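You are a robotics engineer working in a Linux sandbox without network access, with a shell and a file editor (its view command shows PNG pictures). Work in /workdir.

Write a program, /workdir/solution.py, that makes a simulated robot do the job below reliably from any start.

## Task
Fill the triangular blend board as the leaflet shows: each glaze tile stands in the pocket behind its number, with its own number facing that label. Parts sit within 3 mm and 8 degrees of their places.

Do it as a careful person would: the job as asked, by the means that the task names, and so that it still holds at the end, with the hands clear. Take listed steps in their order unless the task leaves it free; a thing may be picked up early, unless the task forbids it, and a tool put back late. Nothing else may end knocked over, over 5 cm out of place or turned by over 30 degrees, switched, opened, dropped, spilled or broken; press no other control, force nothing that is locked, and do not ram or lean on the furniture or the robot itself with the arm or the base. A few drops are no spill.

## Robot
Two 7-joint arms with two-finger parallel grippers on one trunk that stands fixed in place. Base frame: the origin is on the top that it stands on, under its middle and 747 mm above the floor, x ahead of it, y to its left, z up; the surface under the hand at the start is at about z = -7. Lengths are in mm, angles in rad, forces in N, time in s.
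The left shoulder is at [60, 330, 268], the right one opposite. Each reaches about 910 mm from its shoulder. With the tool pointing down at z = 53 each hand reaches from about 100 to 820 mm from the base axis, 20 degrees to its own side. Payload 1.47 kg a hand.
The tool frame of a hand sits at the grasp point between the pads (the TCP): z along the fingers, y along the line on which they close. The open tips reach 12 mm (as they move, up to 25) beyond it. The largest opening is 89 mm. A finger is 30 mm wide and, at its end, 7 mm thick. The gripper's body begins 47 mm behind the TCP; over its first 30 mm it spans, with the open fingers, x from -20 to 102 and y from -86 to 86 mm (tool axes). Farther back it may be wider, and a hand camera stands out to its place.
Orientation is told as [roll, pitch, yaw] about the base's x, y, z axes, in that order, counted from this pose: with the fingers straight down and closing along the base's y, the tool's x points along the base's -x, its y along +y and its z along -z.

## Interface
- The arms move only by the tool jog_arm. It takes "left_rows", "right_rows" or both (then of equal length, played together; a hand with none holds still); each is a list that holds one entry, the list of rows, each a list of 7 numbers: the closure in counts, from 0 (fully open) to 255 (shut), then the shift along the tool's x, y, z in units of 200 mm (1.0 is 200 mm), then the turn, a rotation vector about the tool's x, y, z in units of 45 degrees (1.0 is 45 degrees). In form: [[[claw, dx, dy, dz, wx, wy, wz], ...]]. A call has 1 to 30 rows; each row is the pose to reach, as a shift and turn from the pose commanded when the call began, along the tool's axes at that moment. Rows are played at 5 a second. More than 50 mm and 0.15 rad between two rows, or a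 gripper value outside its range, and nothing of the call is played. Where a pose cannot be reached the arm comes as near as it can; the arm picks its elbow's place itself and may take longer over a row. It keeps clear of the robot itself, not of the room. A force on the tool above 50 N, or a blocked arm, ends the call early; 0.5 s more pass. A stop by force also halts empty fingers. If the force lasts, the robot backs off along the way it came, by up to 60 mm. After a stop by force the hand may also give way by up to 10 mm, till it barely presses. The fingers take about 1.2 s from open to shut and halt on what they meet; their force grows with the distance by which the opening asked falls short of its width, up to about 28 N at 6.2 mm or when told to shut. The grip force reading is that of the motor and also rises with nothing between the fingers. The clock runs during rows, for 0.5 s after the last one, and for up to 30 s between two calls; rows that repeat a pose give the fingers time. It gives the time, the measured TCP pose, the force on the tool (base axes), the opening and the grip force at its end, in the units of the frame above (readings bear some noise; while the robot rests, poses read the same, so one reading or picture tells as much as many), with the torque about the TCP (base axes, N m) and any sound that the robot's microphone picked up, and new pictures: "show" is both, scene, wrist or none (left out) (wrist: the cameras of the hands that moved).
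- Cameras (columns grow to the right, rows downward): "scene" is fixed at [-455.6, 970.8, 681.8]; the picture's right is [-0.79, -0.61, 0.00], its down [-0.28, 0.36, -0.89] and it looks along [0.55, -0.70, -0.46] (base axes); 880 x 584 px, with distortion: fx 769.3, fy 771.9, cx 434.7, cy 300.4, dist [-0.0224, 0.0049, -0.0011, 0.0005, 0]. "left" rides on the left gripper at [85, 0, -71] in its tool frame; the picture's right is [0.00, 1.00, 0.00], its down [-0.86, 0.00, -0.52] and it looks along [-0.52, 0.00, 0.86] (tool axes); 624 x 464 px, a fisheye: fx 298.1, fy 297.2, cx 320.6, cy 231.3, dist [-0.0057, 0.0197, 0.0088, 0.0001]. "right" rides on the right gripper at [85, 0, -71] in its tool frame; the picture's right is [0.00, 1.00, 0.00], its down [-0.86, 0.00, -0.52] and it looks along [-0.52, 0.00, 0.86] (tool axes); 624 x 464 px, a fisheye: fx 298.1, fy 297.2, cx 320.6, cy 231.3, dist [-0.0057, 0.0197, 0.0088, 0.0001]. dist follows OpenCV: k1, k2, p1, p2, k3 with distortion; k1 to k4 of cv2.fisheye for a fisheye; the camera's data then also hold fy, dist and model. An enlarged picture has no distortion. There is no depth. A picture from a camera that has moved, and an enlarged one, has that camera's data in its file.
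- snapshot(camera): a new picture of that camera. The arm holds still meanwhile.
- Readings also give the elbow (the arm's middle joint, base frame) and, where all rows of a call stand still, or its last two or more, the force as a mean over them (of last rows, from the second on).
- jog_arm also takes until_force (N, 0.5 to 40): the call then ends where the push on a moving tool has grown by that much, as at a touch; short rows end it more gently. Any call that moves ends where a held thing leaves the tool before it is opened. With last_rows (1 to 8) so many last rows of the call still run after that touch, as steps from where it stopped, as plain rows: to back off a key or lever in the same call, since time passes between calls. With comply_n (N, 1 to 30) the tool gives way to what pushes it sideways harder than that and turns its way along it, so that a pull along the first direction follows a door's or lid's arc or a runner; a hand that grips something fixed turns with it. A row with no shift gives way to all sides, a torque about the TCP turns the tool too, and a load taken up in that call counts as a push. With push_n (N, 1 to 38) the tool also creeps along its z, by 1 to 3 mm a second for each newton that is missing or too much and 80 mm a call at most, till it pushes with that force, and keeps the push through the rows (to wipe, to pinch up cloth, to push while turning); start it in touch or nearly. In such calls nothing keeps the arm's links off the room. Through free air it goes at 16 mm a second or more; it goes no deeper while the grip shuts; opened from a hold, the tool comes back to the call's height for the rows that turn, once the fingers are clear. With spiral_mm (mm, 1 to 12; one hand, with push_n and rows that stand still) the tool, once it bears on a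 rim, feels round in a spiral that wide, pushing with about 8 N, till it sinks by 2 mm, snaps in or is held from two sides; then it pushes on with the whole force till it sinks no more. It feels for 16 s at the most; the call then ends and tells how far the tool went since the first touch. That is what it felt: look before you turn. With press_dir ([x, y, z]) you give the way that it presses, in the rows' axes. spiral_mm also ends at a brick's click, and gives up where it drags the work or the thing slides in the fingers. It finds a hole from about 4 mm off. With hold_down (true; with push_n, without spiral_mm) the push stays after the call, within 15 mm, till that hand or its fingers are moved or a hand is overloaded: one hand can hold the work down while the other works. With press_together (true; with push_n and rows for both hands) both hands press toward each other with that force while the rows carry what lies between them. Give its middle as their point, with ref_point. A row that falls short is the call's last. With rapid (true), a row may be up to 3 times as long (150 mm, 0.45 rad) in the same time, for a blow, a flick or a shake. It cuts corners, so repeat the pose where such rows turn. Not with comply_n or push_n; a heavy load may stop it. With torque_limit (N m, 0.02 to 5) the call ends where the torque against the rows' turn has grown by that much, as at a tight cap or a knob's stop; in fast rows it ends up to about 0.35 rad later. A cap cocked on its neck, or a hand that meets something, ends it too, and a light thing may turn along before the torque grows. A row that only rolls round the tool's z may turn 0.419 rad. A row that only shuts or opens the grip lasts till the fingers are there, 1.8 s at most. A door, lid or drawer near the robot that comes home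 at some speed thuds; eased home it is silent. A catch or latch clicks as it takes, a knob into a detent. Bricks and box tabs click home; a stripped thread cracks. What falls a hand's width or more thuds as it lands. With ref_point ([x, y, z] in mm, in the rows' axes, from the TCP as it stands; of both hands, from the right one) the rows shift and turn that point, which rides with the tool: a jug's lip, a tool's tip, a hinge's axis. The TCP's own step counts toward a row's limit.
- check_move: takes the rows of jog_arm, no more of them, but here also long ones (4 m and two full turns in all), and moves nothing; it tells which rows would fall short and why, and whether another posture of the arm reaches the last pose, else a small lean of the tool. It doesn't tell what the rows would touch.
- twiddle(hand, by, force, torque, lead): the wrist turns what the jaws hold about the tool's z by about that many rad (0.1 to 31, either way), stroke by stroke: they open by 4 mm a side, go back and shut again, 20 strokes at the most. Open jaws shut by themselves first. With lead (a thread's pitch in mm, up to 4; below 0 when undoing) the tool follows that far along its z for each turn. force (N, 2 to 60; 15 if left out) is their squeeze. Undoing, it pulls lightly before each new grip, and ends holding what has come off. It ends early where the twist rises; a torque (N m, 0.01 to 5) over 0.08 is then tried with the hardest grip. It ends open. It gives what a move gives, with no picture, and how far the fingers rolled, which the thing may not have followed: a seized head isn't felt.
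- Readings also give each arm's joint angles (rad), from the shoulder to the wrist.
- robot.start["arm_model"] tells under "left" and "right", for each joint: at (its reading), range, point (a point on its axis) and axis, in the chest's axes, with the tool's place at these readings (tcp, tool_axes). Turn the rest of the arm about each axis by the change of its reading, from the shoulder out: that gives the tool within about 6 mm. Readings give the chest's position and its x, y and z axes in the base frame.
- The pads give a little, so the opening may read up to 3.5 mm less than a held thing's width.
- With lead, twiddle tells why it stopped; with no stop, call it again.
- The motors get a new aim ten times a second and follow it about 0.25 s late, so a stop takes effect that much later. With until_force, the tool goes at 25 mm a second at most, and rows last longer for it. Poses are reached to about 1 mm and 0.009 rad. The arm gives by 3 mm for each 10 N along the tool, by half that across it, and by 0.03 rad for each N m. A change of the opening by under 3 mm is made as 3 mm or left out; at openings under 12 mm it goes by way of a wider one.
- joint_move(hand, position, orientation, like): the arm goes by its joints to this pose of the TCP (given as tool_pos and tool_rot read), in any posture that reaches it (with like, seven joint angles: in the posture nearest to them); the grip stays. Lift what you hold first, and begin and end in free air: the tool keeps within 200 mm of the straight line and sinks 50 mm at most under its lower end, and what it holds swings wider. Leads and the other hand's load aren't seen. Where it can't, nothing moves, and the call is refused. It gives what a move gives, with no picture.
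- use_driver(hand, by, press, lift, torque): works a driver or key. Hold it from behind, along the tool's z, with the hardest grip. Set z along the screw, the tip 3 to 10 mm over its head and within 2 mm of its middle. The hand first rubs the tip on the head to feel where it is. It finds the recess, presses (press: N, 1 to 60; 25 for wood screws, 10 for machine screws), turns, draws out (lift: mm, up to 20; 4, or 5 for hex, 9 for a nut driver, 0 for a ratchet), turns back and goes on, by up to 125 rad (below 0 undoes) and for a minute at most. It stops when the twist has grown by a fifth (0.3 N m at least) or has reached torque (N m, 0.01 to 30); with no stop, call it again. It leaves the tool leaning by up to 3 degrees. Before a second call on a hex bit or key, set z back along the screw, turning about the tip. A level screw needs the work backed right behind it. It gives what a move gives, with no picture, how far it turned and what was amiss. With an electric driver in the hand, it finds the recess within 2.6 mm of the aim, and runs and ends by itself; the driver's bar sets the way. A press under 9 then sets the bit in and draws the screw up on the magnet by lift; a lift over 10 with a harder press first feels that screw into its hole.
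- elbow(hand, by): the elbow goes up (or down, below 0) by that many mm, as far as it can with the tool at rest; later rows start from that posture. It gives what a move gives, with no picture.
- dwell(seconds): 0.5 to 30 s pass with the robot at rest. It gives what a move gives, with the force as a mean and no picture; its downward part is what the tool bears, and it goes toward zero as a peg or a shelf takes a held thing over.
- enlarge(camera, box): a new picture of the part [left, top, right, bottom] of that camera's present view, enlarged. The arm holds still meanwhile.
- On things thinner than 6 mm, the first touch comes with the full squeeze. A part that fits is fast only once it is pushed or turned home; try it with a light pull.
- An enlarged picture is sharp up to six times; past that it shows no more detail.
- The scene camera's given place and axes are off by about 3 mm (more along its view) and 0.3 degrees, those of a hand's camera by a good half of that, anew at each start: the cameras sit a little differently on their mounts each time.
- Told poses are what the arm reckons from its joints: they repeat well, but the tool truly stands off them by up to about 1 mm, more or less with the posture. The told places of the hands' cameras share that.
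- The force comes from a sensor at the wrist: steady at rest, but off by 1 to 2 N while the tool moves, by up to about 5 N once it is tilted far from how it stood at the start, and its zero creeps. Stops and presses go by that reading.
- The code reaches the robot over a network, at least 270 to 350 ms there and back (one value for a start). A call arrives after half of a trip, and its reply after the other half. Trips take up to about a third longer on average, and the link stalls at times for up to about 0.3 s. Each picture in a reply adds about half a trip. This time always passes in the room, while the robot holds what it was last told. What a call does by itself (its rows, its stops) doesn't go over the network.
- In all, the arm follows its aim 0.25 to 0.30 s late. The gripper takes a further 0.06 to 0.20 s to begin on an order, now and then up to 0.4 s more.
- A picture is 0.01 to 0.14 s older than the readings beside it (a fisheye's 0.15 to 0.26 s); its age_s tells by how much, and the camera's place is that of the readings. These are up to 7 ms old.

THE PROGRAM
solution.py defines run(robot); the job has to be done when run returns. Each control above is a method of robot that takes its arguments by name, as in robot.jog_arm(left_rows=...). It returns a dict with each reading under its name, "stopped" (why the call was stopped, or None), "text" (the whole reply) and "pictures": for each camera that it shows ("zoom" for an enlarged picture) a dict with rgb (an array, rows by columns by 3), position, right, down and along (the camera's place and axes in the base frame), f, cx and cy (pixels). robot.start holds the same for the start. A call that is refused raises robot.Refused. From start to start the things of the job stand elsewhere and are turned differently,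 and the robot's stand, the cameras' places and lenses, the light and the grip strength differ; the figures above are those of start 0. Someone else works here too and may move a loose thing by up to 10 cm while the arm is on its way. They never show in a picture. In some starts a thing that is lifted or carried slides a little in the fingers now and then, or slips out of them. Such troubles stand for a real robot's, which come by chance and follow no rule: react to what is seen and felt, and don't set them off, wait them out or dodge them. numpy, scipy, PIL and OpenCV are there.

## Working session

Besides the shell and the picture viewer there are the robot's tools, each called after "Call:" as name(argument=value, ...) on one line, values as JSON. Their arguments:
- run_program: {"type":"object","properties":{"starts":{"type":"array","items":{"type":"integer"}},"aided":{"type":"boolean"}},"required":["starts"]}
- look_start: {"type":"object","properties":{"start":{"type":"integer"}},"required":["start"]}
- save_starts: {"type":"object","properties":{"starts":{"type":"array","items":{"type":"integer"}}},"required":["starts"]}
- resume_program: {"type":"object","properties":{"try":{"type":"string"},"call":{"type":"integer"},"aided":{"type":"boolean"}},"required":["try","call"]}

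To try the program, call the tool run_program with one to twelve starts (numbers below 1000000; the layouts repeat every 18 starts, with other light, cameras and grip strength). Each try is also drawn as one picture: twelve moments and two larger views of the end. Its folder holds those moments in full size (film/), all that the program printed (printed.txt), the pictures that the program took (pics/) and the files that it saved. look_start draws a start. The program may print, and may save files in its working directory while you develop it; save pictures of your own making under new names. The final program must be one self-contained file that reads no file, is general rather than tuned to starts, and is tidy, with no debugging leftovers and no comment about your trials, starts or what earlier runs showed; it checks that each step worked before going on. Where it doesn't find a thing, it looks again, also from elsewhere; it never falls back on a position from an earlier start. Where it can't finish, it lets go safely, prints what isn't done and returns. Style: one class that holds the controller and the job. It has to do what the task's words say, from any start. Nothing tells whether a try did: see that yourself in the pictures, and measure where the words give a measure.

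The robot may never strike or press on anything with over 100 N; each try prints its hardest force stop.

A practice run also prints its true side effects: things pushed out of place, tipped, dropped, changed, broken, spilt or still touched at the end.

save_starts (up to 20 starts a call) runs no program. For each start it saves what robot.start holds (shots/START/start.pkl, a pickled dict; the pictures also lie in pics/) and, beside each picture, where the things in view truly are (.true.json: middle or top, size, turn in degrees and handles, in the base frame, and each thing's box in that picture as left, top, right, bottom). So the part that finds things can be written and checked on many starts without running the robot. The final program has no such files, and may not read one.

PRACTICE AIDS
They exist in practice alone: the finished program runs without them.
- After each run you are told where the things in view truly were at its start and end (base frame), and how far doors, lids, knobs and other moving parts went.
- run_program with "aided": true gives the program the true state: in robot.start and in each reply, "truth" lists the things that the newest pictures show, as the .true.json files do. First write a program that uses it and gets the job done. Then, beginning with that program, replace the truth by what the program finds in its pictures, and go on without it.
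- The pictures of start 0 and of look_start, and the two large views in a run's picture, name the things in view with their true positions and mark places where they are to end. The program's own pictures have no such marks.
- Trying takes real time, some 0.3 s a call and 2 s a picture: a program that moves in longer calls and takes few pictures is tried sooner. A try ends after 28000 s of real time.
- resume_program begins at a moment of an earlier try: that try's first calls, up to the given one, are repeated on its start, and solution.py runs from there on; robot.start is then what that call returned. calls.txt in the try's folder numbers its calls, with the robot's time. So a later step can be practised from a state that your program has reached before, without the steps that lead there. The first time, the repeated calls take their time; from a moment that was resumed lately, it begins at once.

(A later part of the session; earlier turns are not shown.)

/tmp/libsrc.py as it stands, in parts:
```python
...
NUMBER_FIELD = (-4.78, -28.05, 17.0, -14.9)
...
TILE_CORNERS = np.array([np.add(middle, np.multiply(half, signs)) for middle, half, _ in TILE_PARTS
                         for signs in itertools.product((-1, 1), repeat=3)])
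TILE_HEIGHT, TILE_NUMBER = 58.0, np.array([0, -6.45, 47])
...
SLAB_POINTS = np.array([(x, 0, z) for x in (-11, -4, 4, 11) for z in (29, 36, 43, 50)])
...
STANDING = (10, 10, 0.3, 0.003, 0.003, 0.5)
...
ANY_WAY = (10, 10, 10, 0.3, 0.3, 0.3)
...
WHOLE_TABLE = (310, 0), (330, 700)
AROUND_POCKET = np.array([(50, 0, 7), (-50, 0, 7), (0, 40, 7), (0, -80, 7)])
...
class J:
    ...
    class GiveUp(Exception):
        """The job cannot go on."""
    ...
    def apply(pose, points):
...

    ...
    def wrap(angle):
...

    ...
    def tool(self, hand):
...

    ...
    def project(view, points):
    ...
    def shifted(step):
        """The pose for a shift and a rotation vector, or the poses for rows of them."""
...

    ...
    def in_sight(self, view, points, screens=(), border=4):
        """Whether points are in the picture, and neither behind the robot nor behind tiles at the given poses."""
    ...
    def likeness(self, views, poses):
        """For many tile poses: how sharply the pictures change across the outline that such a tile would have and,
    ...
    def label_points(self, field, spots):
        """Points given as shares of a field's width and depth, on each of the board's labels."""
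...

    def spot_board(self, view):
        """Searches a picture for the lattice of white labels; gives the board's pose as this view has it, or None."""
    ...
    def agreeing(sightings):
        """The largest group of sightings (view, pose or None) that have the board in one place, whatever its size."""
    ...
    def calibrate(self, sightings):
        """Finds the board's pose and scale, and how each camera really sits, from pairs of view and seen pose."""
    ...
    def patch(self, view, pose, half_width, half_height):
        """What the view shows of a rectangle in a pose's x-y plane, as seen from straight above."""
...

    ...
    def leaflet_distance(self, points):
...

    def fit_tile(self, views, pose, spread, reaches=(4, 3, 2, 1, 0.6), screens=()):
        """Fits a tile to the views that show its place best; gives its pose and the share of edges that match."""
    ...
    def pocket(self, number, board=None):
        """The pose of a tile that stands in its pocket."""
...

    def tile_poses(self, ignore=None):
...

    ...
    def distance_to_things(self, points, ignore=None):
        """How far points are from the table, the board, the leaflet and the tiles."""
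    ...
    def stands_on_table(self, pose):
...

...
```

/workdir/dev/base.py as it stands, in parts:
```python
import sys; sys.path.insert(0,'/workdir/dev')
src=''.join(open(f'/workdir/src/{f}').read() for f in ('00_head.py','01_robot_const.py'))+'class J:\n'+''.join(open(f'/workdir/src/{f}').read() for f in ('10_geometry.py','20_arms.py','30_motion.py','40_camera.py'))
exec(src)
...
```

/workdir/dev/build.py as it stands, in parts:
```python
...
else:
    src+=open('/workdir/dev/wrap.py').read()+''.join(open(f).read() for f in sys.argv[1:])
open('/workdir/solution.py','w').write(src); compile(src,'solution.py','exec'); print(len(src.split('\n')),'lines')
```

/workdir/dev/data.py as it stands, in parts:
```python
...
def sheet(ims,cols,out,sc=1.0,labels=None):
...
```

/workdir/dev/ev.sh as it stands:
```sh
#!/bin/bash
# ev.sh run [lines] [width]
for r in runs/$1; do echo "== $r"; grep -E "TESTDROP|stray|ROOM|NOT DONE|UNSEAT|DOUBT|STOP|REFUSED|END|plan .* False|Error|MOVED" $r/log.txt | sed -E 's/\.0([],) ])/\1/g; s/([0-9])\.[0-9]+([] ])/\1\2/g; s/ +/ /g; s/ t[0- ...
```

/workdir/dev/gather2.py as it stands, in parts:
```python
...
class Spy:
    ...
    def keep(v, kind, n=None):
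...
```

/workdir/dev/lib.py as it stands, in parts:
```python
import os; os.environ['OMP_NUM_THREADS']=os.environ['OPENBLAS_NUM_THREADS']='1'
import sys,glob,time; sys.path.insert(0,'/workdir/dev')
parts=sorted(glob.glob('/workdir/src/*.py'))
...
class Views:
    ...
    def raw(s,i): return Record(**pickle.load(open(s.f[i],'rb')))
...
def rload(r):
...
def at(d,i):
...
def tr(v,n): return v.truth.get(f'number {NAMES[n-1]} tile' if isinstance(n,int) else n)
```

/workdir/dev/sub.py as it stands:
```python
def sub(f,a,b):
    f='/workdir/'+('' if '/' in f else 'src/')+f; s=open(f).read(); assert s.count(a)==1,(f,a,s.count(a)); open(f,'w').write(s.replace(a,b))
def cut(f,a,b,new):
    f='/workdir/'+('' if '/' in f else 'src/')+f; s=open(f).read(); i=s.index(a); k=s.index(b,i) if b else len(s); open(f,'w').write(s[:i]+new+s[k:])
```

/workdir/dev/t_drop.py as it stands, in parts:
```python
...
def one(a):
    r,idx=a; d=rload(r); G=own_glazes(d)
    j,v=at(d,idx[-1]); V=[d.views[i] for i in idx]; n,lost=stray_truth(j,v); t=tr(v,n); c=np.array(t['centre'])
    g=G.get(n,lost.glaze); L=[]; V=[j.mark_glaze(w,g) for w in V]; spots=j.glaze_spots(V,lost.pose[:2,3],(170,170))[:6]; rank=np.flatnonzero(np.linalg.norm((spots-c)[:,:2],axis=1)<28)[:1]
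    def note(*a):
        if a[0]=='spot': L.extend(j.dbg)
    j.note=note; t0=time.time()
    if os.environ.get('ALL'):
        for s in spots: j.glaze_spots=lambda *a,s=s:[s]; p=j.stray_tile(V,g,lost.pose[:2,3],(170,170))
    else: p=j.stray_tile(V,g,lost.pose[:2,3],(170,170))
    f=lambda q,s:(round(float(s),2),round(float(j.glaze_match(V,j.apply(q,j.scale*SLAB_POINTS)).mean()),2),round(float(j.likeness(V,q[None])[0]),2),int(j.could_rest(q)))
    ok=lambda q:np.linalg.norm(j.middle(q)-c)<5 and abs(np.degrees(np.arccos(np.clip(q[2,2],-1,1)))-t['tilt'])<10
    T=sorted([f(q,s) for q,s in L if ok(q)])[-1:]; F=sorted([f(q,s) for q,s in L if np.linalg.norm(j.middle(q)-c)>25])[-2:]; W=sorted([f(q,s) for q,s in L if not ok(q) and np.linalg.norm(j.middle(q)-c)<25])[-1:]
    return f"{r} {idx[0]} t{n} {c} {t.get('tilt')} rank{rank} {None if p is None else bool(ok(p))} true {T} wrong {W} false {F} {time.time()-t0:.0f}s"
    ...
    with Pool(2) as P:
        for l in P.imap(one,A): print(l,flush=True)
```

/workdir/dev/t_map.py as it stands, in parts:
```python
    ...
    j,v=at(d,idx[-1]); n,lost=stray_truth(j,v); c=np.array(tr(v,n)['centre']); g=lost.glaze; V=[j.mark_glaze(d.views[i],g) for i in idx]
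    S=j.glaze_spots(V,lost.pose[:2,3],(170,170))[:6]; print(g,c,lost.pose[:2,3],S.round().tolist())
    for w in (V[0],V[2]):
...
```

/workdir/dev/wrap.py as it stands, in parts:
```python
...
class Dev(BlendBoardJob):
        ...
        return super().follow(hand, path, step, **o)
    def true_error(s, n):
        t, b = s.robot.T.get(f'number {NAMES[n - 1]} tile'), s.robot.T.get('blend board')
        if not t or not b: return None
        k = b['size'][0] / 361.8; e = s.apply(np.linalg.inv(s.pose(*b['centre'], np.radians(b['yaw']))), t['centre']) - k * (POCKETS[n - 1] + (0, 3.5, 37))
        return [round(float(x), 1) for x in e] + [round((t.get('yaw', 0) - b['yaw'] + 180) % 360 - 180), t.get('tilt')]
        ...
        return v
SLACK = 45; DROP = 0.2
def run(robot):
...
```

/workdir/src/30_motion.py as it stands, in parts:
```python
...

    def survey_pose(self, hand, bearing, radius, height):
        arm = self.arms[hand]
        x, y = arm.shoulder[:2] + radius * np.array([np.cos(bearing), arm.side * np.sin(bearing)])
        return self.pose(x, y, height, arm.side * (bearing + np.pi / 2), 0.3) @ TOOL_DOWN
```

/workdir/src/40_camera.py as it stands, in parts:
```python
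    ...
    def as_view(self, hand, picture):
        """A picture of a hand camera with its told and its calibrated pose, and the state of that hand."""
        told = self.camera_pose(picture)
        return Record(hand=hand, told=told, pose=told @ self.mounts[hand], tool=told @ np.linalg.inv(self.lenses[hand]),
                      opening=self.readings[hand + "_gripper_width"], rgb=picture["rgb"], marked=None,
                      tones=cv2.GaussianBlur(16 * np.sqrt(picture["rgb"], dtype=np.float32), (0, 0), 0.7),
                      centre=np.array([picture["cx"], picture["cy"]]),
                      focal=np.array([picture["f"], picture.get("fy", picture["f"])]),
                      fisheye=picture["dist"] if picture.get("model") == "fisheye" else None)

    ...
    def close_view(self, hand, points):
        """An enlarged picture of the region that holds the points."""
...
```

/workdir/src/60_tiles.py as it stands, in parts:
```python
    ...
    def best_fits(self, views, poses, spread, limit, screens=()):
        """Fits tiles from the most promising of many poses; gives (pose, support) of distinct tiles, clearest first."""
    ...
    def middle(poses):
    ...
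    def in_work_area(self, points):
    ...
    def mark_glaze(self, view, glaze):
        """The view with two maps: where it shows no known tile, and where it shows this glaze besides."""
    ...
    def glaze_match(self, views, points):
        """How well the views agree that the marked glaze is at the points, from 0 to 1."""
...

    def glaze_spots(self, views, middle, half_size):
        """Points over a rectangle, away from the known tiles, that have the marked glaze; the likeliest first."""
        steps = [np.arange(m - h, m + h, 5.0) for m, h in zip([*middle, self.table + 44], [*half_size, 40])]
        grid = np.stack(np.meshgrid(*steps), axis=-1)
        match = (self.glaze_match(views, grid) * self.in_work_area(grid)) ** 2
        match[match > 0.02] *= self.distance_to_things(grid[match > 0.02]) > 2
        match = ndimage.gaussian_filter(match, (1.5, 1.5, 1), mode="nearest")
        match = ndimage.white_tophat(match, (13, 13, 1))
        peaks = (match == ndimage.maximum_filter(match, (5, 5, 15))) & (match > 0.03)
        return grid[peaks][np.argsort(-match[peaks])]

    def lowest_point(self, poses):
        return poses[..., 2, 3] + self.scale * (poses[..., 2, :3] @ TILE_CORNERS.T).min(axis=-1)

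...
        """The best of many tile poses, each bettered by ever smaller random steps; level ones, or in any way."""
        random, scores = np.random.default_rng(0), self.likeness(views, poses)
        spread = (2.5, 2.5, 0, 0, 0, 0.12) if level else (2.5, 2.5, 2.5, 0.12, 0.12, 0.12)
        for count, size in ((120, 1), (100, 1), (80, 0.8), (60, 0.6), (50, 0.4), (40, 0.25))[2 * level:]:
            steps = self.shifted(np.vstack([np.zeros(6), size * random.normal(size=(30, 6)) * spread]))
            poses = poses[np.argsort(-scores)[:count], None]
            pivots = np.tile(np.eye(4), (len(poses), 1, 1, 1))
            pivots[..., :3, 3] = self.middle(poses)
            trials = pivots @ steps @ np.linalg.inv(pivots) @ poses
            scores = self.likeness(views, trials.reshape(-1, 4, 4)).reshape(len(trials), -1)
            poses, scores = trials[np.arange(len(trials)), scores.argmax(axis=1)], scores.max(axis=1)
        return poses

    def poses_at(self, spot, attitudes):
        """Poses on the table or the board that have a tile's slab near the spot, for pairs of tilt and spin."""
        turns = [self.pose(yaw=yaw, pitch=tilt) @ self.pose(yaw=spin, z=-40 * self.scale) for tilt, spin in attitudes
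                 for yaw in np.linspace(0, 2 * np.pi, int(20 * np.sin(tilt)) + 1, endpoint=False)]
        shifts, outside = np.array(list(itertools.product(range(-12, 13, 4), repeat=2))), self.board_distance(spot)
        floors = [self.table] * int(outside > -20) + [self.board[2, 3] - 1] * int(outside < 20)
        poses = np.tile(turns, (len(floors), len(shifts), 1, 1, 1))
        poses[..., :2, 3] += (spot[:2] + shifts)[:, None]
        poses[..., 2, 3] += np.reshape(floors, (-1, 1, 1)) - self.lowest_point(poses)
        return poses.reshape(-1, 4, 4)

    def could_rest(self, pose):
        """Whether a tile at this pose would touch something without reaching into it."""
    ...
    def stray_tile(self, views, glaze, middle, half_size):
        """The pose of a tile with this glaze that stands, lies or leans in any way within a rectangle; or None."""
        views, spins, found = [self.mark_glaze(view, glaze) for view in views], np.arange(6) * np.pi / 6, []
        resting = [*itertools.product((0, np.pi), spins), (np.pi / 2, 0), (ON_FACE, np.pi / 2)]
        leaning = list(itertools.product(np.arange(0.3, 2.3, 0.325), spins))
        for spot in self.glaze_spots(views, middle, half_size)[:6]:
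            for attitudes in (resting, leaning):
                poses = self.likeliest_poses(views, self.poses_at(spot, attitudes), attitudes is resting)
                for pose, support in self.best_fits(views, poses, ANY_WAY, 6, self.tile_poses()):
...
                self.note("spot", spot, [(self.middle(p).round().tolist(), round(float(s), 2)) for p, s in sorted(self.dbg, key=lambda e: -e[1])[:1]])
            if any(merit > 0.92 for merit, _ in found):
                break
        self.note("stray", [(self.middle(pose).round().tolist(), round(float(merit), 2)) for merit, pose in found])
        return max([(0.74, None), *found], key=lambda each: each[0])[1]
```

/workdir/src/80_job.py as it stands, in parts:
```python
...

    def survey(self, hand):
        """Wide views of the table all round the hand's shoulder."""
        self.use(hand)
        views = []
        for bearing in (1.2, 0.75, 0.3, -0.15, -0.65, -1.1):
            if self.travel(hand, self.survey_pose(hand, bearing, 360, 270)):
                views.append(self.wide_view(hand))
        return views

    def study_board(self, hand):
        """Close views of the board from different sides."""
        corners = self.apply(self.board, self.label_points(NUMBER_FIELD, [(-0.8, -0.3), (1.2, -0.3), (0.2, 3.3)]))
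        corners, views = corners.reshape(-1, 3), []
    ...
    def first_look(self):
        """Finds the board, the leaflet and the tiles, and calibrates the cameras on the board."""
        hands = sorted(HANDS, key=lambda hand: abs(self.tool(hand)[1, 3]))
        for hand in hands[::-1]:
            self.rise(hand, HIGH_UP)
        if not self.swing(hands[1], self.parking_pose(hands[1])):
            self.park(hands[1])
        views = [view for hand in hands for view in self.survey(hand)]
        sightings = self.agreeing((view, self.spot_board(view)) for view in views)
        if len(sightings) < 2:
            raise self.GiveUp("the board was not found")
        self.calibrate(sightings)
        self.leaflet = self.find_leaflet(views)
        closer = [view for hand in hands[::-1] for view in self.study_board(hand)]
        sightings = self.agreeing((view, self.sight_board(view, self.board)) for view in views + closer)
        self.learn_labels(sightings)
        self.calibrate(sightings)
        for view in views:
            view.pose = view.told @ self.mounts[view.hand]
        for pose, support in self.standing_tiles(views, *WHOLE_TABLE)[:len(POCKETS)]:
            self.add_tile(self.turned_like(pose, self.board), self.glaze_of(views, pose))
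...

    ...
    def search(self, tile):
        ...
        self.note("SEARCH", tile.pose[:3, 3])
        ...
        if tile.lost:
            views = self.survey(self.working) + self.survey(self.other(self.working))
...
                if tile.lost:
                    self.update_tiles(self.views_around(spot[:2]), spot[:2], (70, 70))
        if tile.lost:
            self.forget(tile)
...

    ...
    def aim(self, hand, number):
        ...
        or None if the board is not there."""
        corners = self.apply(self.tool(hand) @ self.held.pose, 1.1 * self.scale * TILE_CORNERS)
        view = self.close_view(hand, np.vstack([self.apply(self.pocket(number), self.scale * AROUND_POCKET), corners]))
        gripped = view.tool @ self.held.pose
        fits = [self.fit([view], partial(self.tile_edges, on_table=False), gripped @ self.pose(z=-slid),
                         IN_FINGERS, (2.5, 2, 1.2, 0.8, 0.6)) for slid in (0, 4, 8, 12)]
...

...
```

View /tmp/a.png

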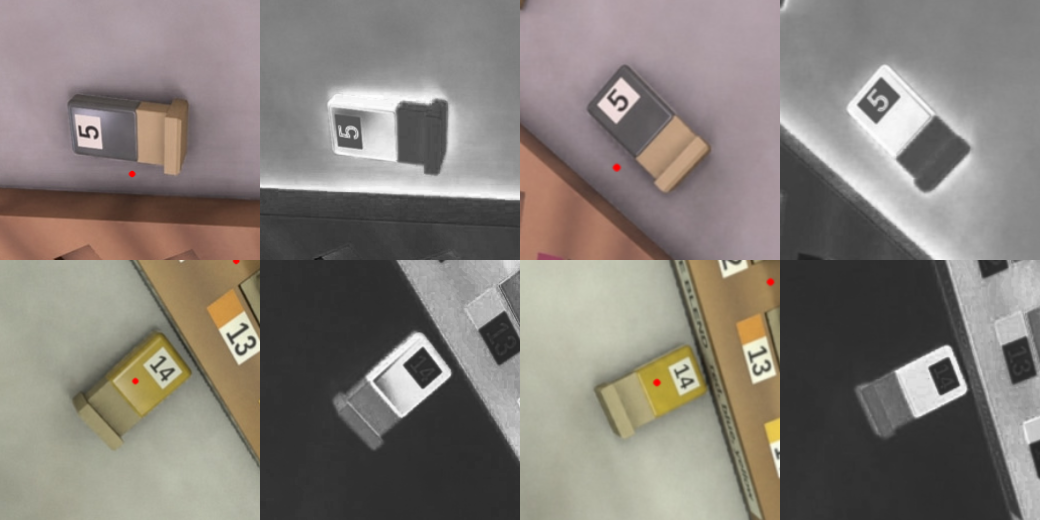

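```bash
cd /workdir/dev && cat > /tmp/e.py <<'EOF'
import sys; sys.path.insert(0,'/workdir/dev')
from sub import *
cut('60_tiles.py','    def glaze_spots','    def lowest_point','''    def glaze_spots(self, views, middle, half_size, spacing):
        """Points over a rectangle, away from the known tiles, that have the marked glaze; the likeliest first."""
        steps = [np.arange(m - h, m + h, 5.0) for m, h in zip([*middle, self.table + 44], [*half_size, 40])]
        grid, spots = np.stack(np.meshgrid(*steps), axis=-1), []
        match = (self.glaze_match(views, grid) * self.in_work_area(grid)) ** 2
        match[match > 0.02] *= self.distance_to_things(grid[match > 0.02]) > 2
        match = ndimage.white_tophat(ndimage.gaussian_filter(match, (1.5, 1.5, 1), mode="nearest"), (13, 13, 1))
        while len(spots) < 30 and match.max() > 0.02:
            spots.append(grid.reshape(-1, 3)[match.argmax()])
            match[np.abs(grid - spots[-1])[..., :2].max(axis=-1) < spacing] = 0
        return spots

''')
cut('60_tiles.py','    def likeliest_poses','    def poses_at','''    def likeliest_poses(self, views, poses, level):
        """The best of many tile poses, each bettered by ever smaller random steps; level ones, or in any way."""
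        def rated(poses):
            return self.likeness(views, poses) - (self.distance_to_things(self.middle(poses)) < 2)

        random, scores = np.random.default_rng(0), rated(poses)
        spread = (2.5, 2.5, 0, 0, 0, 0.12) if level else (2.5, 2.5, 2.5, 0.12, 0.12, 0.12)
        for count, size in ((120, 1), (100, 1), (80, 0.8), (60, 0.6), (50, 0.4), (40, 0.25))[2 * level:]:
            steps = self.shifted(np.vstack([np.zeros(6), size * random.normal(size=(30, 6)) * spread]))
            poses = poses[np.argsort(-scores)[:count], None]
            pivots = np.tile(np.eye(4), (len(poses), 1, 1, 1))
            pivots[..., :3, 3] = self.middle(poses)
            trials = pivots @ steps @ np.linalg.inv(pivots) @ poses
            scores = rated(trials.reshape(-1, 4, 4)).reshape(len(trials), -1)
            poses, scores = trials[np.arange(len(trials)), scores.argmax(axis=1)], scores.max(axis=1)
        return poses

''')
cut('60_tiles.py','        for spot in self.glaze_spots(views, middle','        self.note("stray"','''        spots = self.glaze_spots(views, middle, half_size, 18)
        for first, last, attitudes in ((0, 2, resting), (0, 1, leaning), (2, 8, resting), (1, 3, leaning),
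                                       (8, 18, resting), (18, 30, resting), (3, 6, leaning), (6, 10, leaning)):
            if first < len(spots) and not (first and any(merit > 0.92 for merit, _ in found)):
                poses = np.vstack([self.poses_at(spot, attitudes) for spot in spots[first:last]])
                poses = self.likeliest_poses(views, poses, attitudes is resting)
                for pose, support in self.best_fits(views, poses, ANY_WAY, 6, self.tile_poses()):
                    match = self.glaze_match(views, self.apply(pose, self.scale * SLAB_POINTS)).mean()
                    found += [(support + 0.25 * match, pose)] if self.could_rest(pose) else []
                self.note("spot")
''')
sub('80_job.py','''            for spot in self.glaze_spots([self.mark_glaze(view, tile.glaze) for view in views], *WHOLE_TABLE)[:3]:
''','''            for spot in self.glaze_spots([self.mark_glaze(view, tile.glaze) for view in views], *WHOLE_TABLE, 100)[:5]:
''')
sub('80_job.py','spot[:2], (70, 70))','spot[:2], (130, 130))')
sub('dev/t_drop.py','(170,170))[:6]; rank=np.flatnonzero(np.linalg.norm((spots-c)','(170,170),18); rank=np.flatnonzero(np.linalg.norm((np.array(spots)-c)')
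sub('dev/t_drop.py','g=G.get(n,lost.glaze);','g=G.get(n,lost.glaze) if r<"019" else lost.glaze;')
sub('dev/t_drop.py',"for l in P.imap(one,A): print(l,flush=True)","""for l in P.imap(one,A):
            print(l.split()[-1],end=' ',flush=True) if ' True ' in l else print('\\n',l,flush=True)""")
sub('dev/t_map.py','S=j.glaze_spots(V,lost.pose[:2,3],(170,170))[:6]','S=np.array(j.glaze_spots(V,lost.pose[:2,3],(170,170),18)[:6])')
EOF
python3 /tmp/e.py; timeout 575 python3 t_drop.py 019_start0 019_start5 019_start9 019_start13 017_start11 017_start3 013_start4 013_start15 013_start16
```

```text
9s 14s 9s 9s 10s 9s 14s 9s 14s 13s 9s 9s 9s 9s 13s 9s 10s 9s 9s 10s 9s 10s 10s 9s 9s 9s 15s 9s 10s 9s 10s 10s 9s 9s 6s 12s 7s 6s 7s 55s 
```

```bash
cd /workdir && for r in 019_start13 019_start9; do awk '/ plan .* True/{printf "\n%s %s %s %s %.2f", $4,$7,$8,$9,$10} / down /{$1="";$2="";printf "%s",$0} / spiral /{$1="";$2="";sub(/\].*/,"]");printf "%s",$0}' runs/$r/log.txt; done
```

```text
1 right 0 -1 0.00  down [-0.23 -0.11 1.06]
2 right 0 -1 -0.15  down [-0.18 -0.23 0.74]
3 right 0 -1 0.00  down [-0.64 -0.11 5.62]  spiral [ 1.22 -0.97 0.32]
4 right 0 1 -0.15  down [-0.15 0.37 7.14]  spiral [ 0.56 -0.15 1.24]
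5 right 0 1 0.00  down [-0.03 0.33 1.98]
6 right 0 -1 0.00  down [0.34 0.5 7.17]  spiral [-0.6 -0.88 1.57]
7 right 0 -1 0.00
7 right 0 -1 0.00
7 right 0 -1 0.00  down [-0.11 0.08 4.2 ]  spiral [-1.08 -1.33 1.01]
8 right 0 -1 0.15  down [ 0.66 -0.15 6.11]  spiral [ 0.19 -1.14 0.5 ]
9 left 0 -1 0.00  down [0.25 0.09 6.18]  spiral [-0.71 -0. 0.98]
10 right 0 -1 -0.45  down [ 0.16 -0.18 7.23]  spiral [-1.41 -1.31 0.83]
11 right 0 -1 0.00  down [0.11 0.07 7.18]  spiral [ 0.88 -0.83 2.51]
12 right 0 -1 0.15  down [ 0.12 -0.51 1.84]
13 left 0 1 0.00  down [0.43 0.25 1.78]
14 right 0 -1 0.60  down [-0.18 -0.09 6.75]  spiral [-2.66 -0.75 0.06]
15 right 0 -1 -0.60
15 right 0 -1 -0.60  down [0.93 0.14 7.25]  spiral [-1.24 -0.94 0.35]
1 left 0 -1 0.00  down [-0.35 -0.15 0.37]
2 right 0 1 0.00  down [ 0.15 -0.11 2.39]
3 left 0 -1 0.00  down [0.42 0.24 5.85]  spiral [-0.16 -0.24 0.35]
4 left 0 -1 0.00  down [ 0.1 -0.13 5.9 ]  spiral [-4. -1.14 0.92]
5 left 0 -1 0.00  down [-0.59 -0.2 1.46]
6 right 0 -1 0.00  down [-0.11 -0.3 1.52]
7 right 0 -1 -0.15
7 left 0 -1 0.00
7 left 0 1 0.00  down [ 0.8 0.3 -0.19]
8 left 0 -1 0.00  down [ 0.2 -0.26 1.21]
9 left 0 -1 0.30
9 left 0 -1 0.00  down [ 0. -0.45 0.74]
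10 right 0 -1 0.00  down [-0.47 0.05 5.22]  spiral [-0.66 0.21 0.32]
11 right 0 -1 0.00  down [-0.37 0.06 7.38]  spiral [ 1.41 -2.06 1.79]
12 left 0 -1 0.30  down [ 0.63 -0.08 5.92]  spiral [ 0.12 -0.31 0.52]
13 left 0 -1 -0.30  down [-0.88 -0.1 0.74]
14 left 0 -1 0.00
13 left 0 -1 0.00  down [ 0.62 -0.04 5.96]  spiral [-0.24 -1.08 0.36]
14 right 0 -1 0.00  down [-0.4 0.2 6.45]  spiral [ 0.13 -0.58 1.27]
15 right 0 -1 0.00  down [-0.17 -0.11 1.87]
```

```bash
cd /workdir && cat > /tmp/e.py <<'EOF'
import sys; sys.path.insert(0,'/workdir/dev')
from sub import *
cut('80_job.py','        corners = self.apply(self.tool(hand) @ self.held.pose, 1.1','        fits = [','''        gripped = self.tool(hand) @ self.held.pose
        view = self.close_view(hand, np.vstack([self.apply(self.pocket(number), self.scale * AROUND_POCKET),
                                                self.apply(gripped, 1.1 * self.scale * TILE_CORNERS)]))
''')
sub('40_camera.py','tool=told @ np.linalg.inv(self.lenses[hand]),','tool=self.tool(hand),')
sub('80_job.py','def survey(self, hand):','def survey(self, hand, radius=360, height=270):')
sub('80_job.py','bearing, 360, 270)','bearing, radius, height)')
cut('80_job.py','        views = [view for hand in hands for view in self.survey(hand)]\n','        self.calibrate(sightings)\n        self.leaflet','''        views = []
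        for vantage in ((), (290, 330), (420, 220)):
            views += [view for hand in hands for view in self.survey(hand, *vantage)]
            sightings = self.agreeing((view, self.spot_board(view)) for view in views)
            if len(sightings) > 1:
                break
        else:
            raise self.GiveUp("the board was not found")
''')
sub('dev/wrap.py','    def true_error(','''    def jolt(s, pose, keep):
        for _ in range(100):
            a = s.rng.uniform(0, 6.28); p = pose @ s.pose(*s.rng.uniform(8, 100) * np.array([np.cos(a), np.sin(a)]), 0, s.rng.normal(0, .1))
            if keep(p): s.note('TESTJOLT', pose[:2, 3], p[:2, 3]); return p
        return pose
    def plan(s, tile, number, *a):
        if JOLT and s.stands_on_table(tile.pose) and s.rng.random() < JOLT: tile.pose = s.jolt(tile.pose, lambda p: s.distance_to_things(s.middle(p)[None], tile)[0] > 28 and s.in_work_area(p[:3, 3]))
        return super().plan(tile, number, *a)
    def seat(s, hand, number):
        if JOLT and s.rng.random() < JOLT / 2: s.board = s.jolt(s.board, lambda p: s.leaflet_distance(s.apply(p, (0, 136, 0))) > 20)
        return super().seat(hand, number)
    def true_error(''')
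sub('dev/wrap.py','DROP = 0.2','DROP = 0; JOLT = 0.12')
sub('dev/ev.sh','TESTDROP|','TEST|board again|')
EOF
python3 /tmp/e.py; python3 dev/build.py
```

```text
1639 lines
```

Call:
run_program(starts=[19,20,25,39,40,51], aided=true)

```text
start 19: the program ran to its end; ended at 1098 s after 597 calls; force stops 0; side effects: none; picture: runs/020_start19/film.png
truly, at the start (base frame, mm): number one tile middle [432.0, 444.0, 27.0], turned -93.0 degrees; number two tile middle [112.0, -58.0, 27.0], turned -136.0 degrees; number three tile middle [513.0, 394.0, 27.0], turned -72.0 degrees; number four tile middle [129.0, 59.0, 28.0], turned -83.0 degrees; number five tile middle [444.0, 564.0, 28.0], turned 51.0 degrees; number six tile middle [336.0, -14.0, 28.0], turned -89.0 degrees; number seven tile middle [174.0, 462.0, 27.0], turned -140.0 degrees; number eight tile middle [528.0, 481.0, 27.0], turned -104.0 degrees; number nine tile middle [375.0, 502.0, 27.0], turned -92.0 degrees; number ten tile middle [356.0, -87.0, 27.0], turned -100.0 degrees; number eleven tile middle [408.0, -32.0, 28.0], turned -69.0 degrees; number twelve tile middle [221.0, 600.0, 27.0], turned -59.0 degrees; number thirteen tile middle [517.0, 550.0, 27.0], turned -117.0 degrees; number fourteen tile middle [280.0, -76.0, 28.0], turned -48.0 degrees; number fifteen tile middle [268.0, 9.0, 28.0], turned -89.0 degrees; leaflet middle [637.0, 102.0, 121.0], turned -94.0 degrees
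truly, at the end (base frame, mm): number one tile middle [497.0, 210.0, 50.0], turned -96.0 degrees; number two tile middle [448.0, 246.0, 50.0], turned -97.0 degrees; number three tile middle [442.0, 186.0, 50.0], turned -96.0 degrees; number four tile middle [399.0, 280.0, 50.0], turned -96.0 degrees; number five tile middle [393.0, 221.0, 50.0], turned -96.0 degrees; number six tile middle [387.0, 162.0, 50.0], turned -96.0 degrees; number seven tile middle [351.0, 316.0, 50.0], turned -96.0 degrees; number eight tile middle [345.0, 256.0, 50.0], turned -96.0 degrees; number nine tile middle [338.0, 197.0, 50.0], turned -97.0 degrees; number ten tile middle [332.0, 138.0, 50.0], turned -96.0 degrees; number eleven tile middle [302.0, 351.0, 51.0], turned -96.0 degrees; number twelve tile middle [295.0, 291.0, 50.0], turned -97.0 degrees; number thirteen tile middle [289.0, 232.0, 50.0], turned -96.0 degrees; number fourteen tile middle [283.0, 173.0, 50.0], turned -97.0 degrees; number fifteen tile middle [276.0, 114.0, 51.0], turned -96.0 degrees; blend board middle [390.0, 222.0, 12.0], turned -96.0 degrees
All tiles stand in their pockets.

start 20: the program ran to its end; ended at 1257 s after 666 calls; force stops 0; side effects: none; picture: runs/020_start20/film.png
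truly, at the start (base frame, mm): number one tile middle [367.0, 283.0, 18.0], turned -86.0 degrees; number two tile middle [158.0, -209.0, 18.0], turned -56.0 degrees; number three tile middle [416.0, 249.0, 18.0], turned -97.0 degrees; number four tile middle [224.0, -200.0, 19.0], turned -50.0 degrees; number five tile middle [245.0, 352.0, 19.0], turned -84.0 degrees; number six tile middle [414.0, -133.0, 19.0], turned -99.0 degrees; number seven tile middle [313.0, 319.0, 18.0], turned -103.0 degrees; number eight tile middle [476.0, 303.0, 18.0], turned -126.0 degrees; number nine tile middle [385.0, 360.0, 18.0], turned -129.0 degrees; number ten tile middle [452.0, -260.0, 18.0], turned -163.0 degrees; number eleven tile middle [517.0, -198.0, 19.0], turned -59.0 degrees; number twelve tile middle [217.0, 417.0, 18.0], turned -84.0 degrees; number thirteen tile middle [364.0, 444.0, 18.0], turned 58.0 degrees; number fourteen tile middle [293.0, -234.0, 19.0], turned -158.0 degrees; number fifteen tile middle [364.0, -193.0, 19.0], turned -88.0 degrees; blend board middle [383.0, 57.0, 4.0], turned -92.0 degrees
truly, at the end (base frame, mm): number one tile middle [483.0, 55.0, 39.0], turned -92.0 degrees; number two tile middle [435.0, 84.0, 39.0], turned -92.0 degrees; number three tile middle [433.0, 29.0, 39.0], turned -92.0 degrees; number four tile middle [387.0, 114.0, 40.0], turned -92.0 degrees; number five tile middle [385.0, 59.0, 40.0], turned -92.0 degrees; number six tile middle [384.0, 3.0, 40.0], turned -92.0 degrees; number seven tile middle [339.0, 143.0, 39.0], turned -92.0 degrees; number eight tile middle [338.0, 88.0, 39.0], turned -92.0 degrees; number nine tile middle [337.0, 32.0, 39.0], turned -92.0 degrees; number ten tile middle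 [334.0, -23.0, 39.0], turned -92.0 degrees; number eleven tile middle [291.0, 171.0, 40.0], turned -92.0 degrees; number twelve tile middle [289.0, 116.0, 39.0], turned -92.0 degrees; number thirteen tile middle [288.0, 62.0, 39.0], turned -91.0 degrees; number fourteen tile middle [286.0, 6.0, 40.0], turned -92.0 degrees; number fifteen tile middle [285.0, -49.0, 40.0], turned -92.0 degrees; blend board middle [382.0, 58.0, 4.0], turned -92.0 degrees
All tiles stand in their pockets.

start 25: the program ran to its end; ended at 1205 s after 642 calls; force stops 0; side effects: none; picture: runs/020_start25/film.png
truly, at the start (base frame, mm): number one tile middle [389.0, 332.0, 28.0], turned -111.0 degrees; number two tile middle [266.0, -277.0, 28.0], turned 178.0 degrees; number three tile middle [510.0, 268.0, 28.0], turned -83.0 degrees; number four tile middle [104.0, -73.0, 28.0], turned -78.0 degrees; number five tile middle [203.0, 375.0, 28.0], turned -90.0 degrees; number six tile middle [385.0, -108.0, 28.0], turned -93.0 degrees; number seven tile middle [270.0, 360.0, 28.0], turned -62.0 degrees; number eight tile middle [481.0, 355.0, 28.0], turned -94.0 degrees; number nine tile middle [343.0, 387.0, 27.0], turned -30.0 degrees; number ten tile middle [314.0, -218.0, 27.0], turned -100.0 degrees; number eleven tile middle [404.0, -195.0, 28.0], turned -71.0 degrees; number twelve tile middle [174.0, 498.0, 28.0], turned -97.0 degrees; number thirteen tile middle [269.0, 468.0, 28.0], turned -108.0 degrees; number fourteen tile middle [115.0, -152.0, 28.0], turned -79.0 degrees; number fifteen tile middle [309.0, -150.0, 28.0], turned -117.0 degrees; leaflet middle [637.0, -11.0, 137.0], turned -100.0 degrees
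truly, at the end (base frame, mm): number one tile middle [472.0, 76.0, 51.0], turned -97.0 degrees; number two tile middle [422.0, 112.0, 51.0], turned -96.0 degrees; number three tile middle [416.0, 52.0, 51.0], turned -97.0 degrees; number four tile middle [373.0, 149.0, 51.0], turned -96.0 degrees; number five tile middle [366.0, 89.0, 51.0], turned -97.0 degrees; number six tile middle [359.0, 28.0, 51.0], turned -97.0 degrees; number seven tile middle [324.0, 185.0, 51.0], turned -97.0 degrees; number eight tile middle [316.0, 125.0, 51.0], turned -96.0 degrees; number nine tile middle [310.0, 64.0, 50.0], turned -97.0 degrees; number ten tile middle [302.0, 3.0, 50.0], turned -97.0 degrees; number eleven tile middle [274.0, 221.0, 51.0], turned -96.0 degrees; number twelve tile middle [267.0, 161.0, 51.0], turned -97.0 degrees; number thirteen tile middle [260.0, 100.0, 51.0], turned -97.0 degrees; number fourteen tile middle [253.0, 40.0, 51.0], turned -96.0 degrees; number fifteen tile middle [246.0, -21.0, 51.0], turned -97.0 degrees; blend board middle [362.0, 89.0, 12.0], turned -97.0 degrees
All tiles stand in their pockets.

start 39: the program ran to its end; ended at 1163 s after 595 calls; force stops 0; side effects: none; picture: runs/020_start39/film.png
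truly, at the start (base frame, mm): number one tile middle [385.0, 306.0, 22.0], turned -77.0 degrees; number two tile middle [350.0, -300.0, 21.0], turned -103.0 degrees; number three tile middle [320.0, 279.0, 22.0], turned -94.0 degrees; number four tile middle [161.0, -178.0, 22.0], turned -71.0 degrees; number five tile middle [165.0, 410.0, 22.0], turned 139.0 degrees; number six tile middle [410.0, -133.0, 22.0], turned -82.0 degrees; number seven tile middle [135.0, 239.0, 22.0], turned -69.0 degrees; number eight tile middle [445.0, 329.0, 21.0], turned -101.0 degrees; number nine tile middle [300.0, 360.0, 21.0], turned -91.0 degrees; number ten tile middle [477.0, -179.0, 21.0], turned -98.0 degrees; number eleven tile middle [430.0, -200.0, 22.0], turned -107.0 degrees; number twelve tile middle [101.0, 419.0, 22.0], turned -152.0 degrees; number thirteen tile middle [456.0, 442.0, 22.0], turned -102.0 degrees; number fourteen tile middle [212.0, -289.0, 22.0], turned -42.0 degrees; number fifteen tile middle [338.0, -152.0, 22.0], turned -112.0 degrees; leaflet middle [640.0, -12.0, 122.0], turned -87.0 degrees
truly, at the end (base frame, mm): number one tile middle [477.0, 69.0, 45.0], turned -89.0 degrees; number two tile middle [422.0, 98.0, 45.0], turned -89.0 degrees; number three tile middle [424.0, 37.0, 45.0], turned -89.0 degrees; number four tile middle [368.0, 128.0, 45.0], turned -89.0 degrees; number five tile middle [369.0, 67.0, 45.0], turned -88.0 degrees; number six tile middle [371.0, 5.0, 45.0], turned -88.0 degrees; number seven tile middle [313.0, 157.0, 45.0], turned -88.0 degrees; number eight tile middle [315.0, 96.0, 45.0], turned -89.0 degrees; number nine tile middle [316.0, 35.0, 44.0], turned -89.0 degrees; number ten tile middle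 [318.0, -26.0, 44.0], turned -89.0 degrees; number eleven tile middle [259.0, 186.0, 45.0], turned -89.0 degrees; number twelve tile middle [261.0, 125.0, 45.0], turned -89.0 degrees; number thirteen tile middle [261.0, 65.0, 45.0], turned -89.0 degrees; number fourteen tile middle [263.0, 3.0, 45.0], turned -89.0 degrees; number fifteen tile middle [264.0, -57.0, 45.0], turned -89.0 degrees; blend board middle [365.0, 67.0, 6.0], turned -89.0 degrees
All tiles stand in their pockets.

start 40: the program ran to its end; ended at 1347 s after 695 calls; force stops 0; side effects: none; picture: runs/020_start40/film.png
truly, at the start (base frame, mm): number one tile middle [338.0, 466.0, 26.0], turned -85.0 degrees; number two tile middle [135.0, -177.0, 26.0], turned -66.0 degrees; number three tile middle [378.0, 409.0, 26.0], turned -95.0 degrees; number four tile middle [174.0, 86.0, 26.0], turned -99.0 degrees; number five tile middle [319.0, 547.0, 26.0], turned -86.0 degrees; number six tile middle [503.0, 2.0, 26.0], turned -96.0 degrees; number seven tile middle [218.0, 319.0, 26.0], turned -134.0 degrees; number eight tile middle [497.0, 453.0, 26.0], turned -119.0 degrees; number nine tile middle [427.0, 475.0, 26.0], turned 29.0 degrees; number ten tile middle [206.0, -82.0, 26.0], turned -124.0 degrees; number eleven tile middle [398.0, -82.0, 27.0], turned -93.0 degrees; number twelve tile middle [328.0, 614.0, 26.0], turned 27.0 degrees; number thirteen tile middle [280.0, 443.0, 26.0], turned 18.0 degrees; number fourteen tile middle [330.0, -3.0, 26.0], turned -96.0 degrees; number fifteen tile middle [387.0, -24.0, 27.0], turned -87.0 degrees; leaflet middle [667.0, 117.0, 126.0], turned -102.0 degrees
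truly, at the end (base frame, mm): number one tile middle [488.0, 196.0, 47.0], turned -95.0 degrees; number two tile middle [440.0, 228.0, 47.0], turned -96.0 degrees; number three tile middle [436.0, 172.0, 47.0], turned -93.0 degrees; number four tile middle [394.0, 260.0, 47.0], turned -94.0 degrees; number five tile middle [390.0, 203.0, 48.0], turned -94.0 degrees; number six tile middle [385.0, 148.0, 48.0], turned -95.0 degrees; number seven tile middle [347.0, 291.0, 47.0], turned -95.0 degrees; number eight tile middle [343.0, 236.0, 47.0], turned -94.0 degrees; number nine tile middle [339.0, 180.0, 47.0], turned -95.0 degrees; number ten tile middle [333.0, 124.0, 47.0], turned -95.0 degrees; number eleven tile middle [300.0, 323.0, 48.0], turned -95.0 degrees; number twelve tile middle [297.0, 267.0, 47.0], turned -95.0 degrees; number thirteen tile middle [291.0, 212.0, 47.0], turned -94.0 degrees; number fourteen tile middle [288.0, 157.0, 47.0], turned -95.0 degrees; number fifteen tile middle [282.0, 101.0, 48.0], turned -95.0 degrees; blend board middle [386.0, 204.0, 12.0], turned -95.0 degrees
All tiles stand in their pockets.

start 51: the program ran to its end; ended at 1314 s after 726 calls; force stops 0; side effects: none; picture: runs/020_start51/film.png
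truly, at the start (base frame, mm): number one tile middle [374.0, 235.0, 27.0], turned -79.0 degrees; number two tile middle [325.0, -327.0, 26.0], turned -162.0 degrees; number three tile middle [324.0, 220.0, 27.0], turned -57.0 degrees; number four tile middle [203.0, -231.0, 27.0], turned -66.0 degrees; number five tile middle [179.0, 284.0, 27.0], turned 79.0 degrees; number six tile middle [476.0, -172.0, 27.0], turned -74.0 degrees; number seven tile middle [181.0, 151.0, 27.0], turned -2.0 degrees; number eight tile middle [491.0, 269.0, 26.0], turned -88.0 degrees; number nine tile middle [249.0, 298.0, 26.0], turned -93.0 degrees; number ten tile middle [428.0, -317.0, 26.0], turned -88.0 degrees; number eleven tile middle [486.0, -237.0, 27.0], turned -77.0 degrees; number twelve tile middle [175.0, 418.0, 27.0], turned -49.0 degrees; number thirteen tile middle [300.0, 371.0, 27.0], turned -92.0 degrees; number fourteen tile middle [202.0, -319.0, 27.0], turned -65.0 degrees; number fifteen tile middle [416.0, -213.0, 27.0], turned -46.0 degrees; blend board middle [391.0, 13.0, 11.0], turned -84.0 degrees
truly, at the end (base frame, mm): number one tile middle [498.0, 23.0, 50.0], turned -84.0 degrees; number two tile middle [442.0, 49.0, 49.0], turned -84.0 degrees; number three tile middle [448.0, -12.0, 50.0], turned -84.0 degrees; number four tile middle [385.0, 74.0, 50.0], turned -84.0 degrees; number five tile middle [392.0, 13.0, 50.0], turned -84.0 degrees; number six tile middle [398.0, -48.0, 50.0], turned -84.0 degrees; number seven tile middle [329.0, 98.0, 50.0], turned -84.0 degrees; number eight tile middle [336.0, 38.0, 49.0], turned -84.0 degrees; number nine tile middle [342.0, -22.0, 49.0], turned -84.0 degrees; number ten tile middle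 [348.0, -83.0, 49.0], turned -84.0 degrees; number eleven tile middle [274.0, 123.0, 50.0], turned -84.0 degrees; number twelve tile middle [279.0, 63.0, 50.0], turned -84.0 degrees; number thirteen tile middle [286.0, 3.0, 50.0], turned -84.0 degrees; number fourteen tile middle [292.0, -58.0, 50.0], turned -85.0 degrees; number fifteen tile middle [298.0, -117.0, 50.0], turned -84.0 degrees; blend board middle [388.0, 13.0, 11.0], turned -84.0 degrees
All tiles stand in their pockets.
```

```bash
cd /workdir && cat > dev/sum.sh <<'EOF'
#!/bin/bash
for r in runs/$1; do L=$r/log.txt; echo "$r spirals $(grep -c ' spiral ' $L) tests $(grep -c TEST $L) dropped $(grep -c DROPPED $L) search $(grep -c SEARCH $L) detour $(grep -c detour $L) again $(grep -c 'board again' $L) $(grep calibrated $L | awk '{print "cal",$4,$5,$(NF-1),$NF}') minread $(grep ' read ' $L | awk '{print $4}' | sort -n | head -1) minaim $(grep -E '\] aim ' $L | awk '{print $4}' | sort -n | head -1) minver $(grep ' verify ' $L | awk '{print $4}' | sort -n | head -1) $(grep END $L | cut -d' ' -f4-)"; grep -E "stray \[\]|ROOM|NOT DONE|UNSEAT|DOUBT|STOP|REFUSED|Error|not it" $L | cut -c1-130 | head -${2:-8}; done
EOF
chmod +x dev/sum.sh; dev/sum.sh "020*"; grep -h -E "\] aim " runs/020*/log.txt | awk '{v=$0; sub(/\] TRUE.*/,"",v); n=split(v,a," "); if (a[n]<-3 || a[n]>3) print}' | head -12
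```

```text
runs/020_start19 spirals 4 tests 4 dropped 0 search 3 detour 0 again 1 cal 6 12 15 0.84 minread 0.76 minaim 0.6 minver 0.87 cpu 54.17 seated 15 BAD {}
runs/020_start20 spirals 3 tests 6 dropped 0 search 4 detour 1 again 2 cal 6 12 15 0.84 minread 0.74 minaim 0.6 minver 0.89 cpu 65.97 seated 15 BAD {}
runs/020_start25 spirals 4 tests 5 dropped 0 search 3 detour 0 again 2 cal 6 12 15 0.84 minread 0.76 minaim 0.6 minver 0.84 cpu 54.86 seated 15 BAD {}
[342 t624] read 0.79 11 [0.96 0.74] not it
runs/020_start39 spirals 6 tests 1 dropped 0 search 1 detour 1 again 0 cal 6 12 15 0.86 minread 0.74 minaim 0.75 minver 0.87 cpu 38.58 seated 15 BAD {}
runs/020_start40 spirals 6 tests 8 dropped 0 search 7 detour 0 again 1 cal 6 12 15 0.85 minread 0.81 minaim 0.6 minver 0.91 cpu 95.56 seated 15 BAD {}
runs/020_start51 spirals 4 tests 7 dropped 0 search 5 detour 3 again 2 cal 6 12 15 0.88 minread 0.82 minaim 0.72 minver 0.88 cpu 75.13 seated 15 BAD {}
[199 t359] aim 0.67 [ 0.03  0.01 -3.88] TRUE [-0.3 -0.4 -0.1] 0
[447 t848] aim 1.0 [-0.3   0.05 -3.43] TRUE [ 0.3 -0.1 -1.1] 0
[297 t587] aim 0.75 [-0.33  0.03 -3.07] TRUE [ 0.6 -0.1 -2.7] 0
[96 t194] aim 1.0 [-0.35 -0.42 -3.66] TRUE [-1.1 -0.4 -4.4] 0
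[98 t197] aim 1.0 [-0.24 -0.26 -3.85] TRUE [-0.4 -0.  -4.8] 0
[337 t671] aim 0.94 [-0.34 -0.18 -3.04] TRUE [-1.2 -0.  -5.3] 1
[365 t716] aim 0.97 [ 0.08  0.18 -3.31] TRUE [ 0.9  0.4 -4.3] 0
[367 t718] aim 1.0 [ 0.03 -0.18 -3.26] TRUE [-0.  -0.1 -4.1] 1
[701 t1273] aim 0.91 [-0.2  -0.37 -4.73] TRUE [-0.1  0.3 -4.4] 0
```

```bash
cd /workdir && grep -H " read " runs/01[379]*/log.txt runs/020*/log.txt | sed -E 's/[][]/ /g; s/runs\///; s/\/log.txt://' | awk '$7!="None"{printf "%.2f %s %s %s %s %s\n",$7-$8,$1,$2,$6,$7,$8}' | awk '$5>0.65' | sort -n | head -14; echo; grep -H " read " runs/01[379]*/log.txt runs/020*/log.txt | sed -E 's/[][]/ /g; s/runs\///; s/\/log.txt://' | awk '$7!="None" && $7>0.6 && $7<0.88{print $7,$8,$6,$1,$2}' | sort -n | head -30
```

```text
0.01 013_start11 1622 None 0.85 0.84
0.01 013_start11 1628 None 0.85 0.84
0.01 013_start11 1651 None 0.83 0.82
0.01 013_start11 1675 None 0.84 0.83
0.01 013_start11 1707 None 0.84 0.83
0.02 013_start11 1683 None 0.85 0.83
0.06 013_start11 1591 10 0.86 0.8
0.09 013_start11 1454 6 0.94 0.85
0.10 017_start3 352 6 0.96 0.86
0.10 019_start0 415 6 0.97 0.87
0.11 013_start10 350 8 0.97 0.86
0.11 013_start11 1421 5 0.98 0.87
0.11 013_start11 1484 8 0.97 0.86
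0.11 013_start12 222 6 0.99 0.88

0.8 0.64 1 013_start11 83
0.8 0.64 1 017_start3 83
0.81 0.64 1 013_start11 795
0.83 0.82 None 013_start11 1651
0.84 0.83 None 013_start11 1675
0.84 0.83 None 013_start11 1707
0.85 0.62 1 013_start5 86
0.85 0.62 1 020_start25 82
0.85 0.63 1 019_start0 83
0.85 0.83 None 013_start11 1683
0.85 0.84 None 013_start11 1622
0.85 0.84 None 013_start11 1628
0.86 0.61 1 013_start21 83
0.86 0.8 10 013_start11 1591
0.87 0.62 1 013_start16 82
```

```bash
cd /workdir/dev && cat > /tmp/t.py <<'EOF'
import sys; sys.path.insert(0,'/workdir/dev')
from cases import *
ims=[]
for r in ('017_start3','020_start25','020_start19'):
    d=rload(r); j,_=at(d,19); v=d.views[18]; t=[t for t in j.loose if t.number==1][0]
    j2,_=at(d,18); p=min((x.pose for x in j2.loose),key=lambda p:np.linalg.norm(j.middle(p)-tr(v,1)['centre'])); p=j.fit_tile([v],p,STANDING)[0]
    face=j.patch(v,p@j.pose(*j.scale*TILE_NUMBER,roll=np.pi/2),11,11).mean(axis=2)
    F=[np.pad(255*d.figures[n][2],((21,21),(12,12))) for n in (1,2,3,7,11,15)]+[face]
    print([round(float(cv2.matchTemplate(face,f,cv2.TM_CCOEFF_NORMED).max()),2) for f in d.figures[1]])
    ims+=[cv2.resize(np.dstack([f]*3).astype(np.uint8),(140,140)) for f in F]
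sheet(ims,7,'/tmp/a.png')
EOF
python3 /tmp/t.py
```

```text
[0.8, 0.8, 0.79, 0.79]
[0.8, 0.83, 0.84, 0.85]
[0.82, 0.88, 0.94, 0.95]
```

View /tmp/a.png

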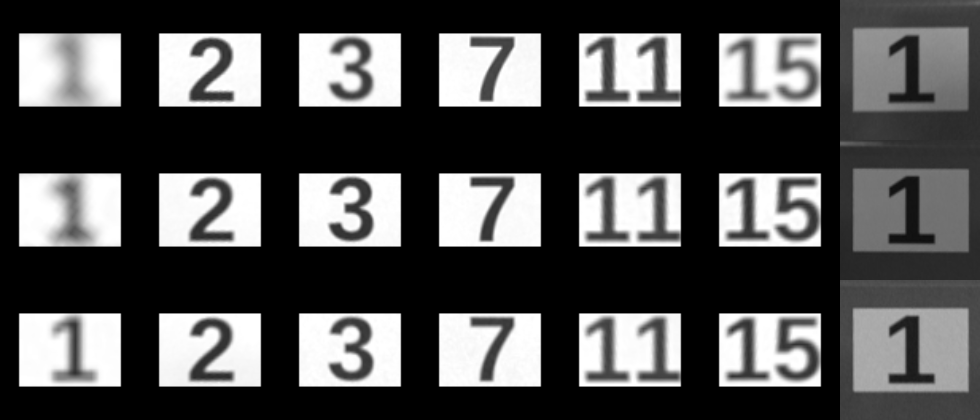

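```bash
cd /workdir/dev && cat > /tmp/t.py <<'EOF'
import sys; sys.path.insert(0,'/workdir/dev')
from cases import *
for p in sorted(glob.glob('/workdir/runs/01[379]*')+glob.glob('/workdir/runs/020*')):
    d=rload(os.path.basename(p)); k=next(i for i in range(30) if d.views.raw(i).kind=='inspect'); j,_=at(d,k); V=[d.views[i] for i in range(k)]
    F=j.apply(j.board,j.label_points(NUMBER_FIELD,[(-.6,0),(1,0),(1,1),(-.6,1)]))
    print(p[-10:],k,' '.join('%.1f'%max(j.in_sight(v,f).all()*np.sqrt(cv2.contourArea(np.float32(j.project(v,f)))/(35*13)) for v in V) for f in F[[0,1,2,4,6,9,10,12,14]]))
EOF
python3 /tmp/t.py | awk 'NR%2'
```

```text
13_start10 18 1.3 3.1 3.6 3.2 4.0 1.9 2.2 2.2 2.2
13_start12 18 1.4 3.1 3.6 3.3 4.1 1.9 2.2 2.2 2.2
13_start15 18 1.3 3.1 3.6 3.3 4.1 1.9 2.2 2.2 2.2
13_start17 18 1.3 3.1 3.6 3.3 4.0 1.9 2.2 2.2 2.2
013_start4 18 1.4 3.1 3.6 3.3 4.0 1.9 2.2 2.2 2.2
013_start6 18 1.4 3.1 3.6 3.3 4.0 1.9 2.2 2.2 2.2
17_start11 18 1.4 3.1 3.6 3.3 4.0 1.9 2.2 2.2 2.2
019_start0 18 1.3 3.1 3.6 3.3 4.1 1.9 2.2 2.2 2.2
019_start5 18 1.4 3.1 3.6 3.3 4.0 1.9 2.2 2.2 2.2
20_start19 18 1.3 3.1 3.6 3.3 4.0 1.9 2.2 2.2 2.2
20_start25 18 1.3 3.1 3.6 3.2 4.0 1.9 2.2 2.2 2.2
20_start40 18 1.4 3.2 3.7 3.3 4.1 1.9 2.2 2.2 2.2
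```

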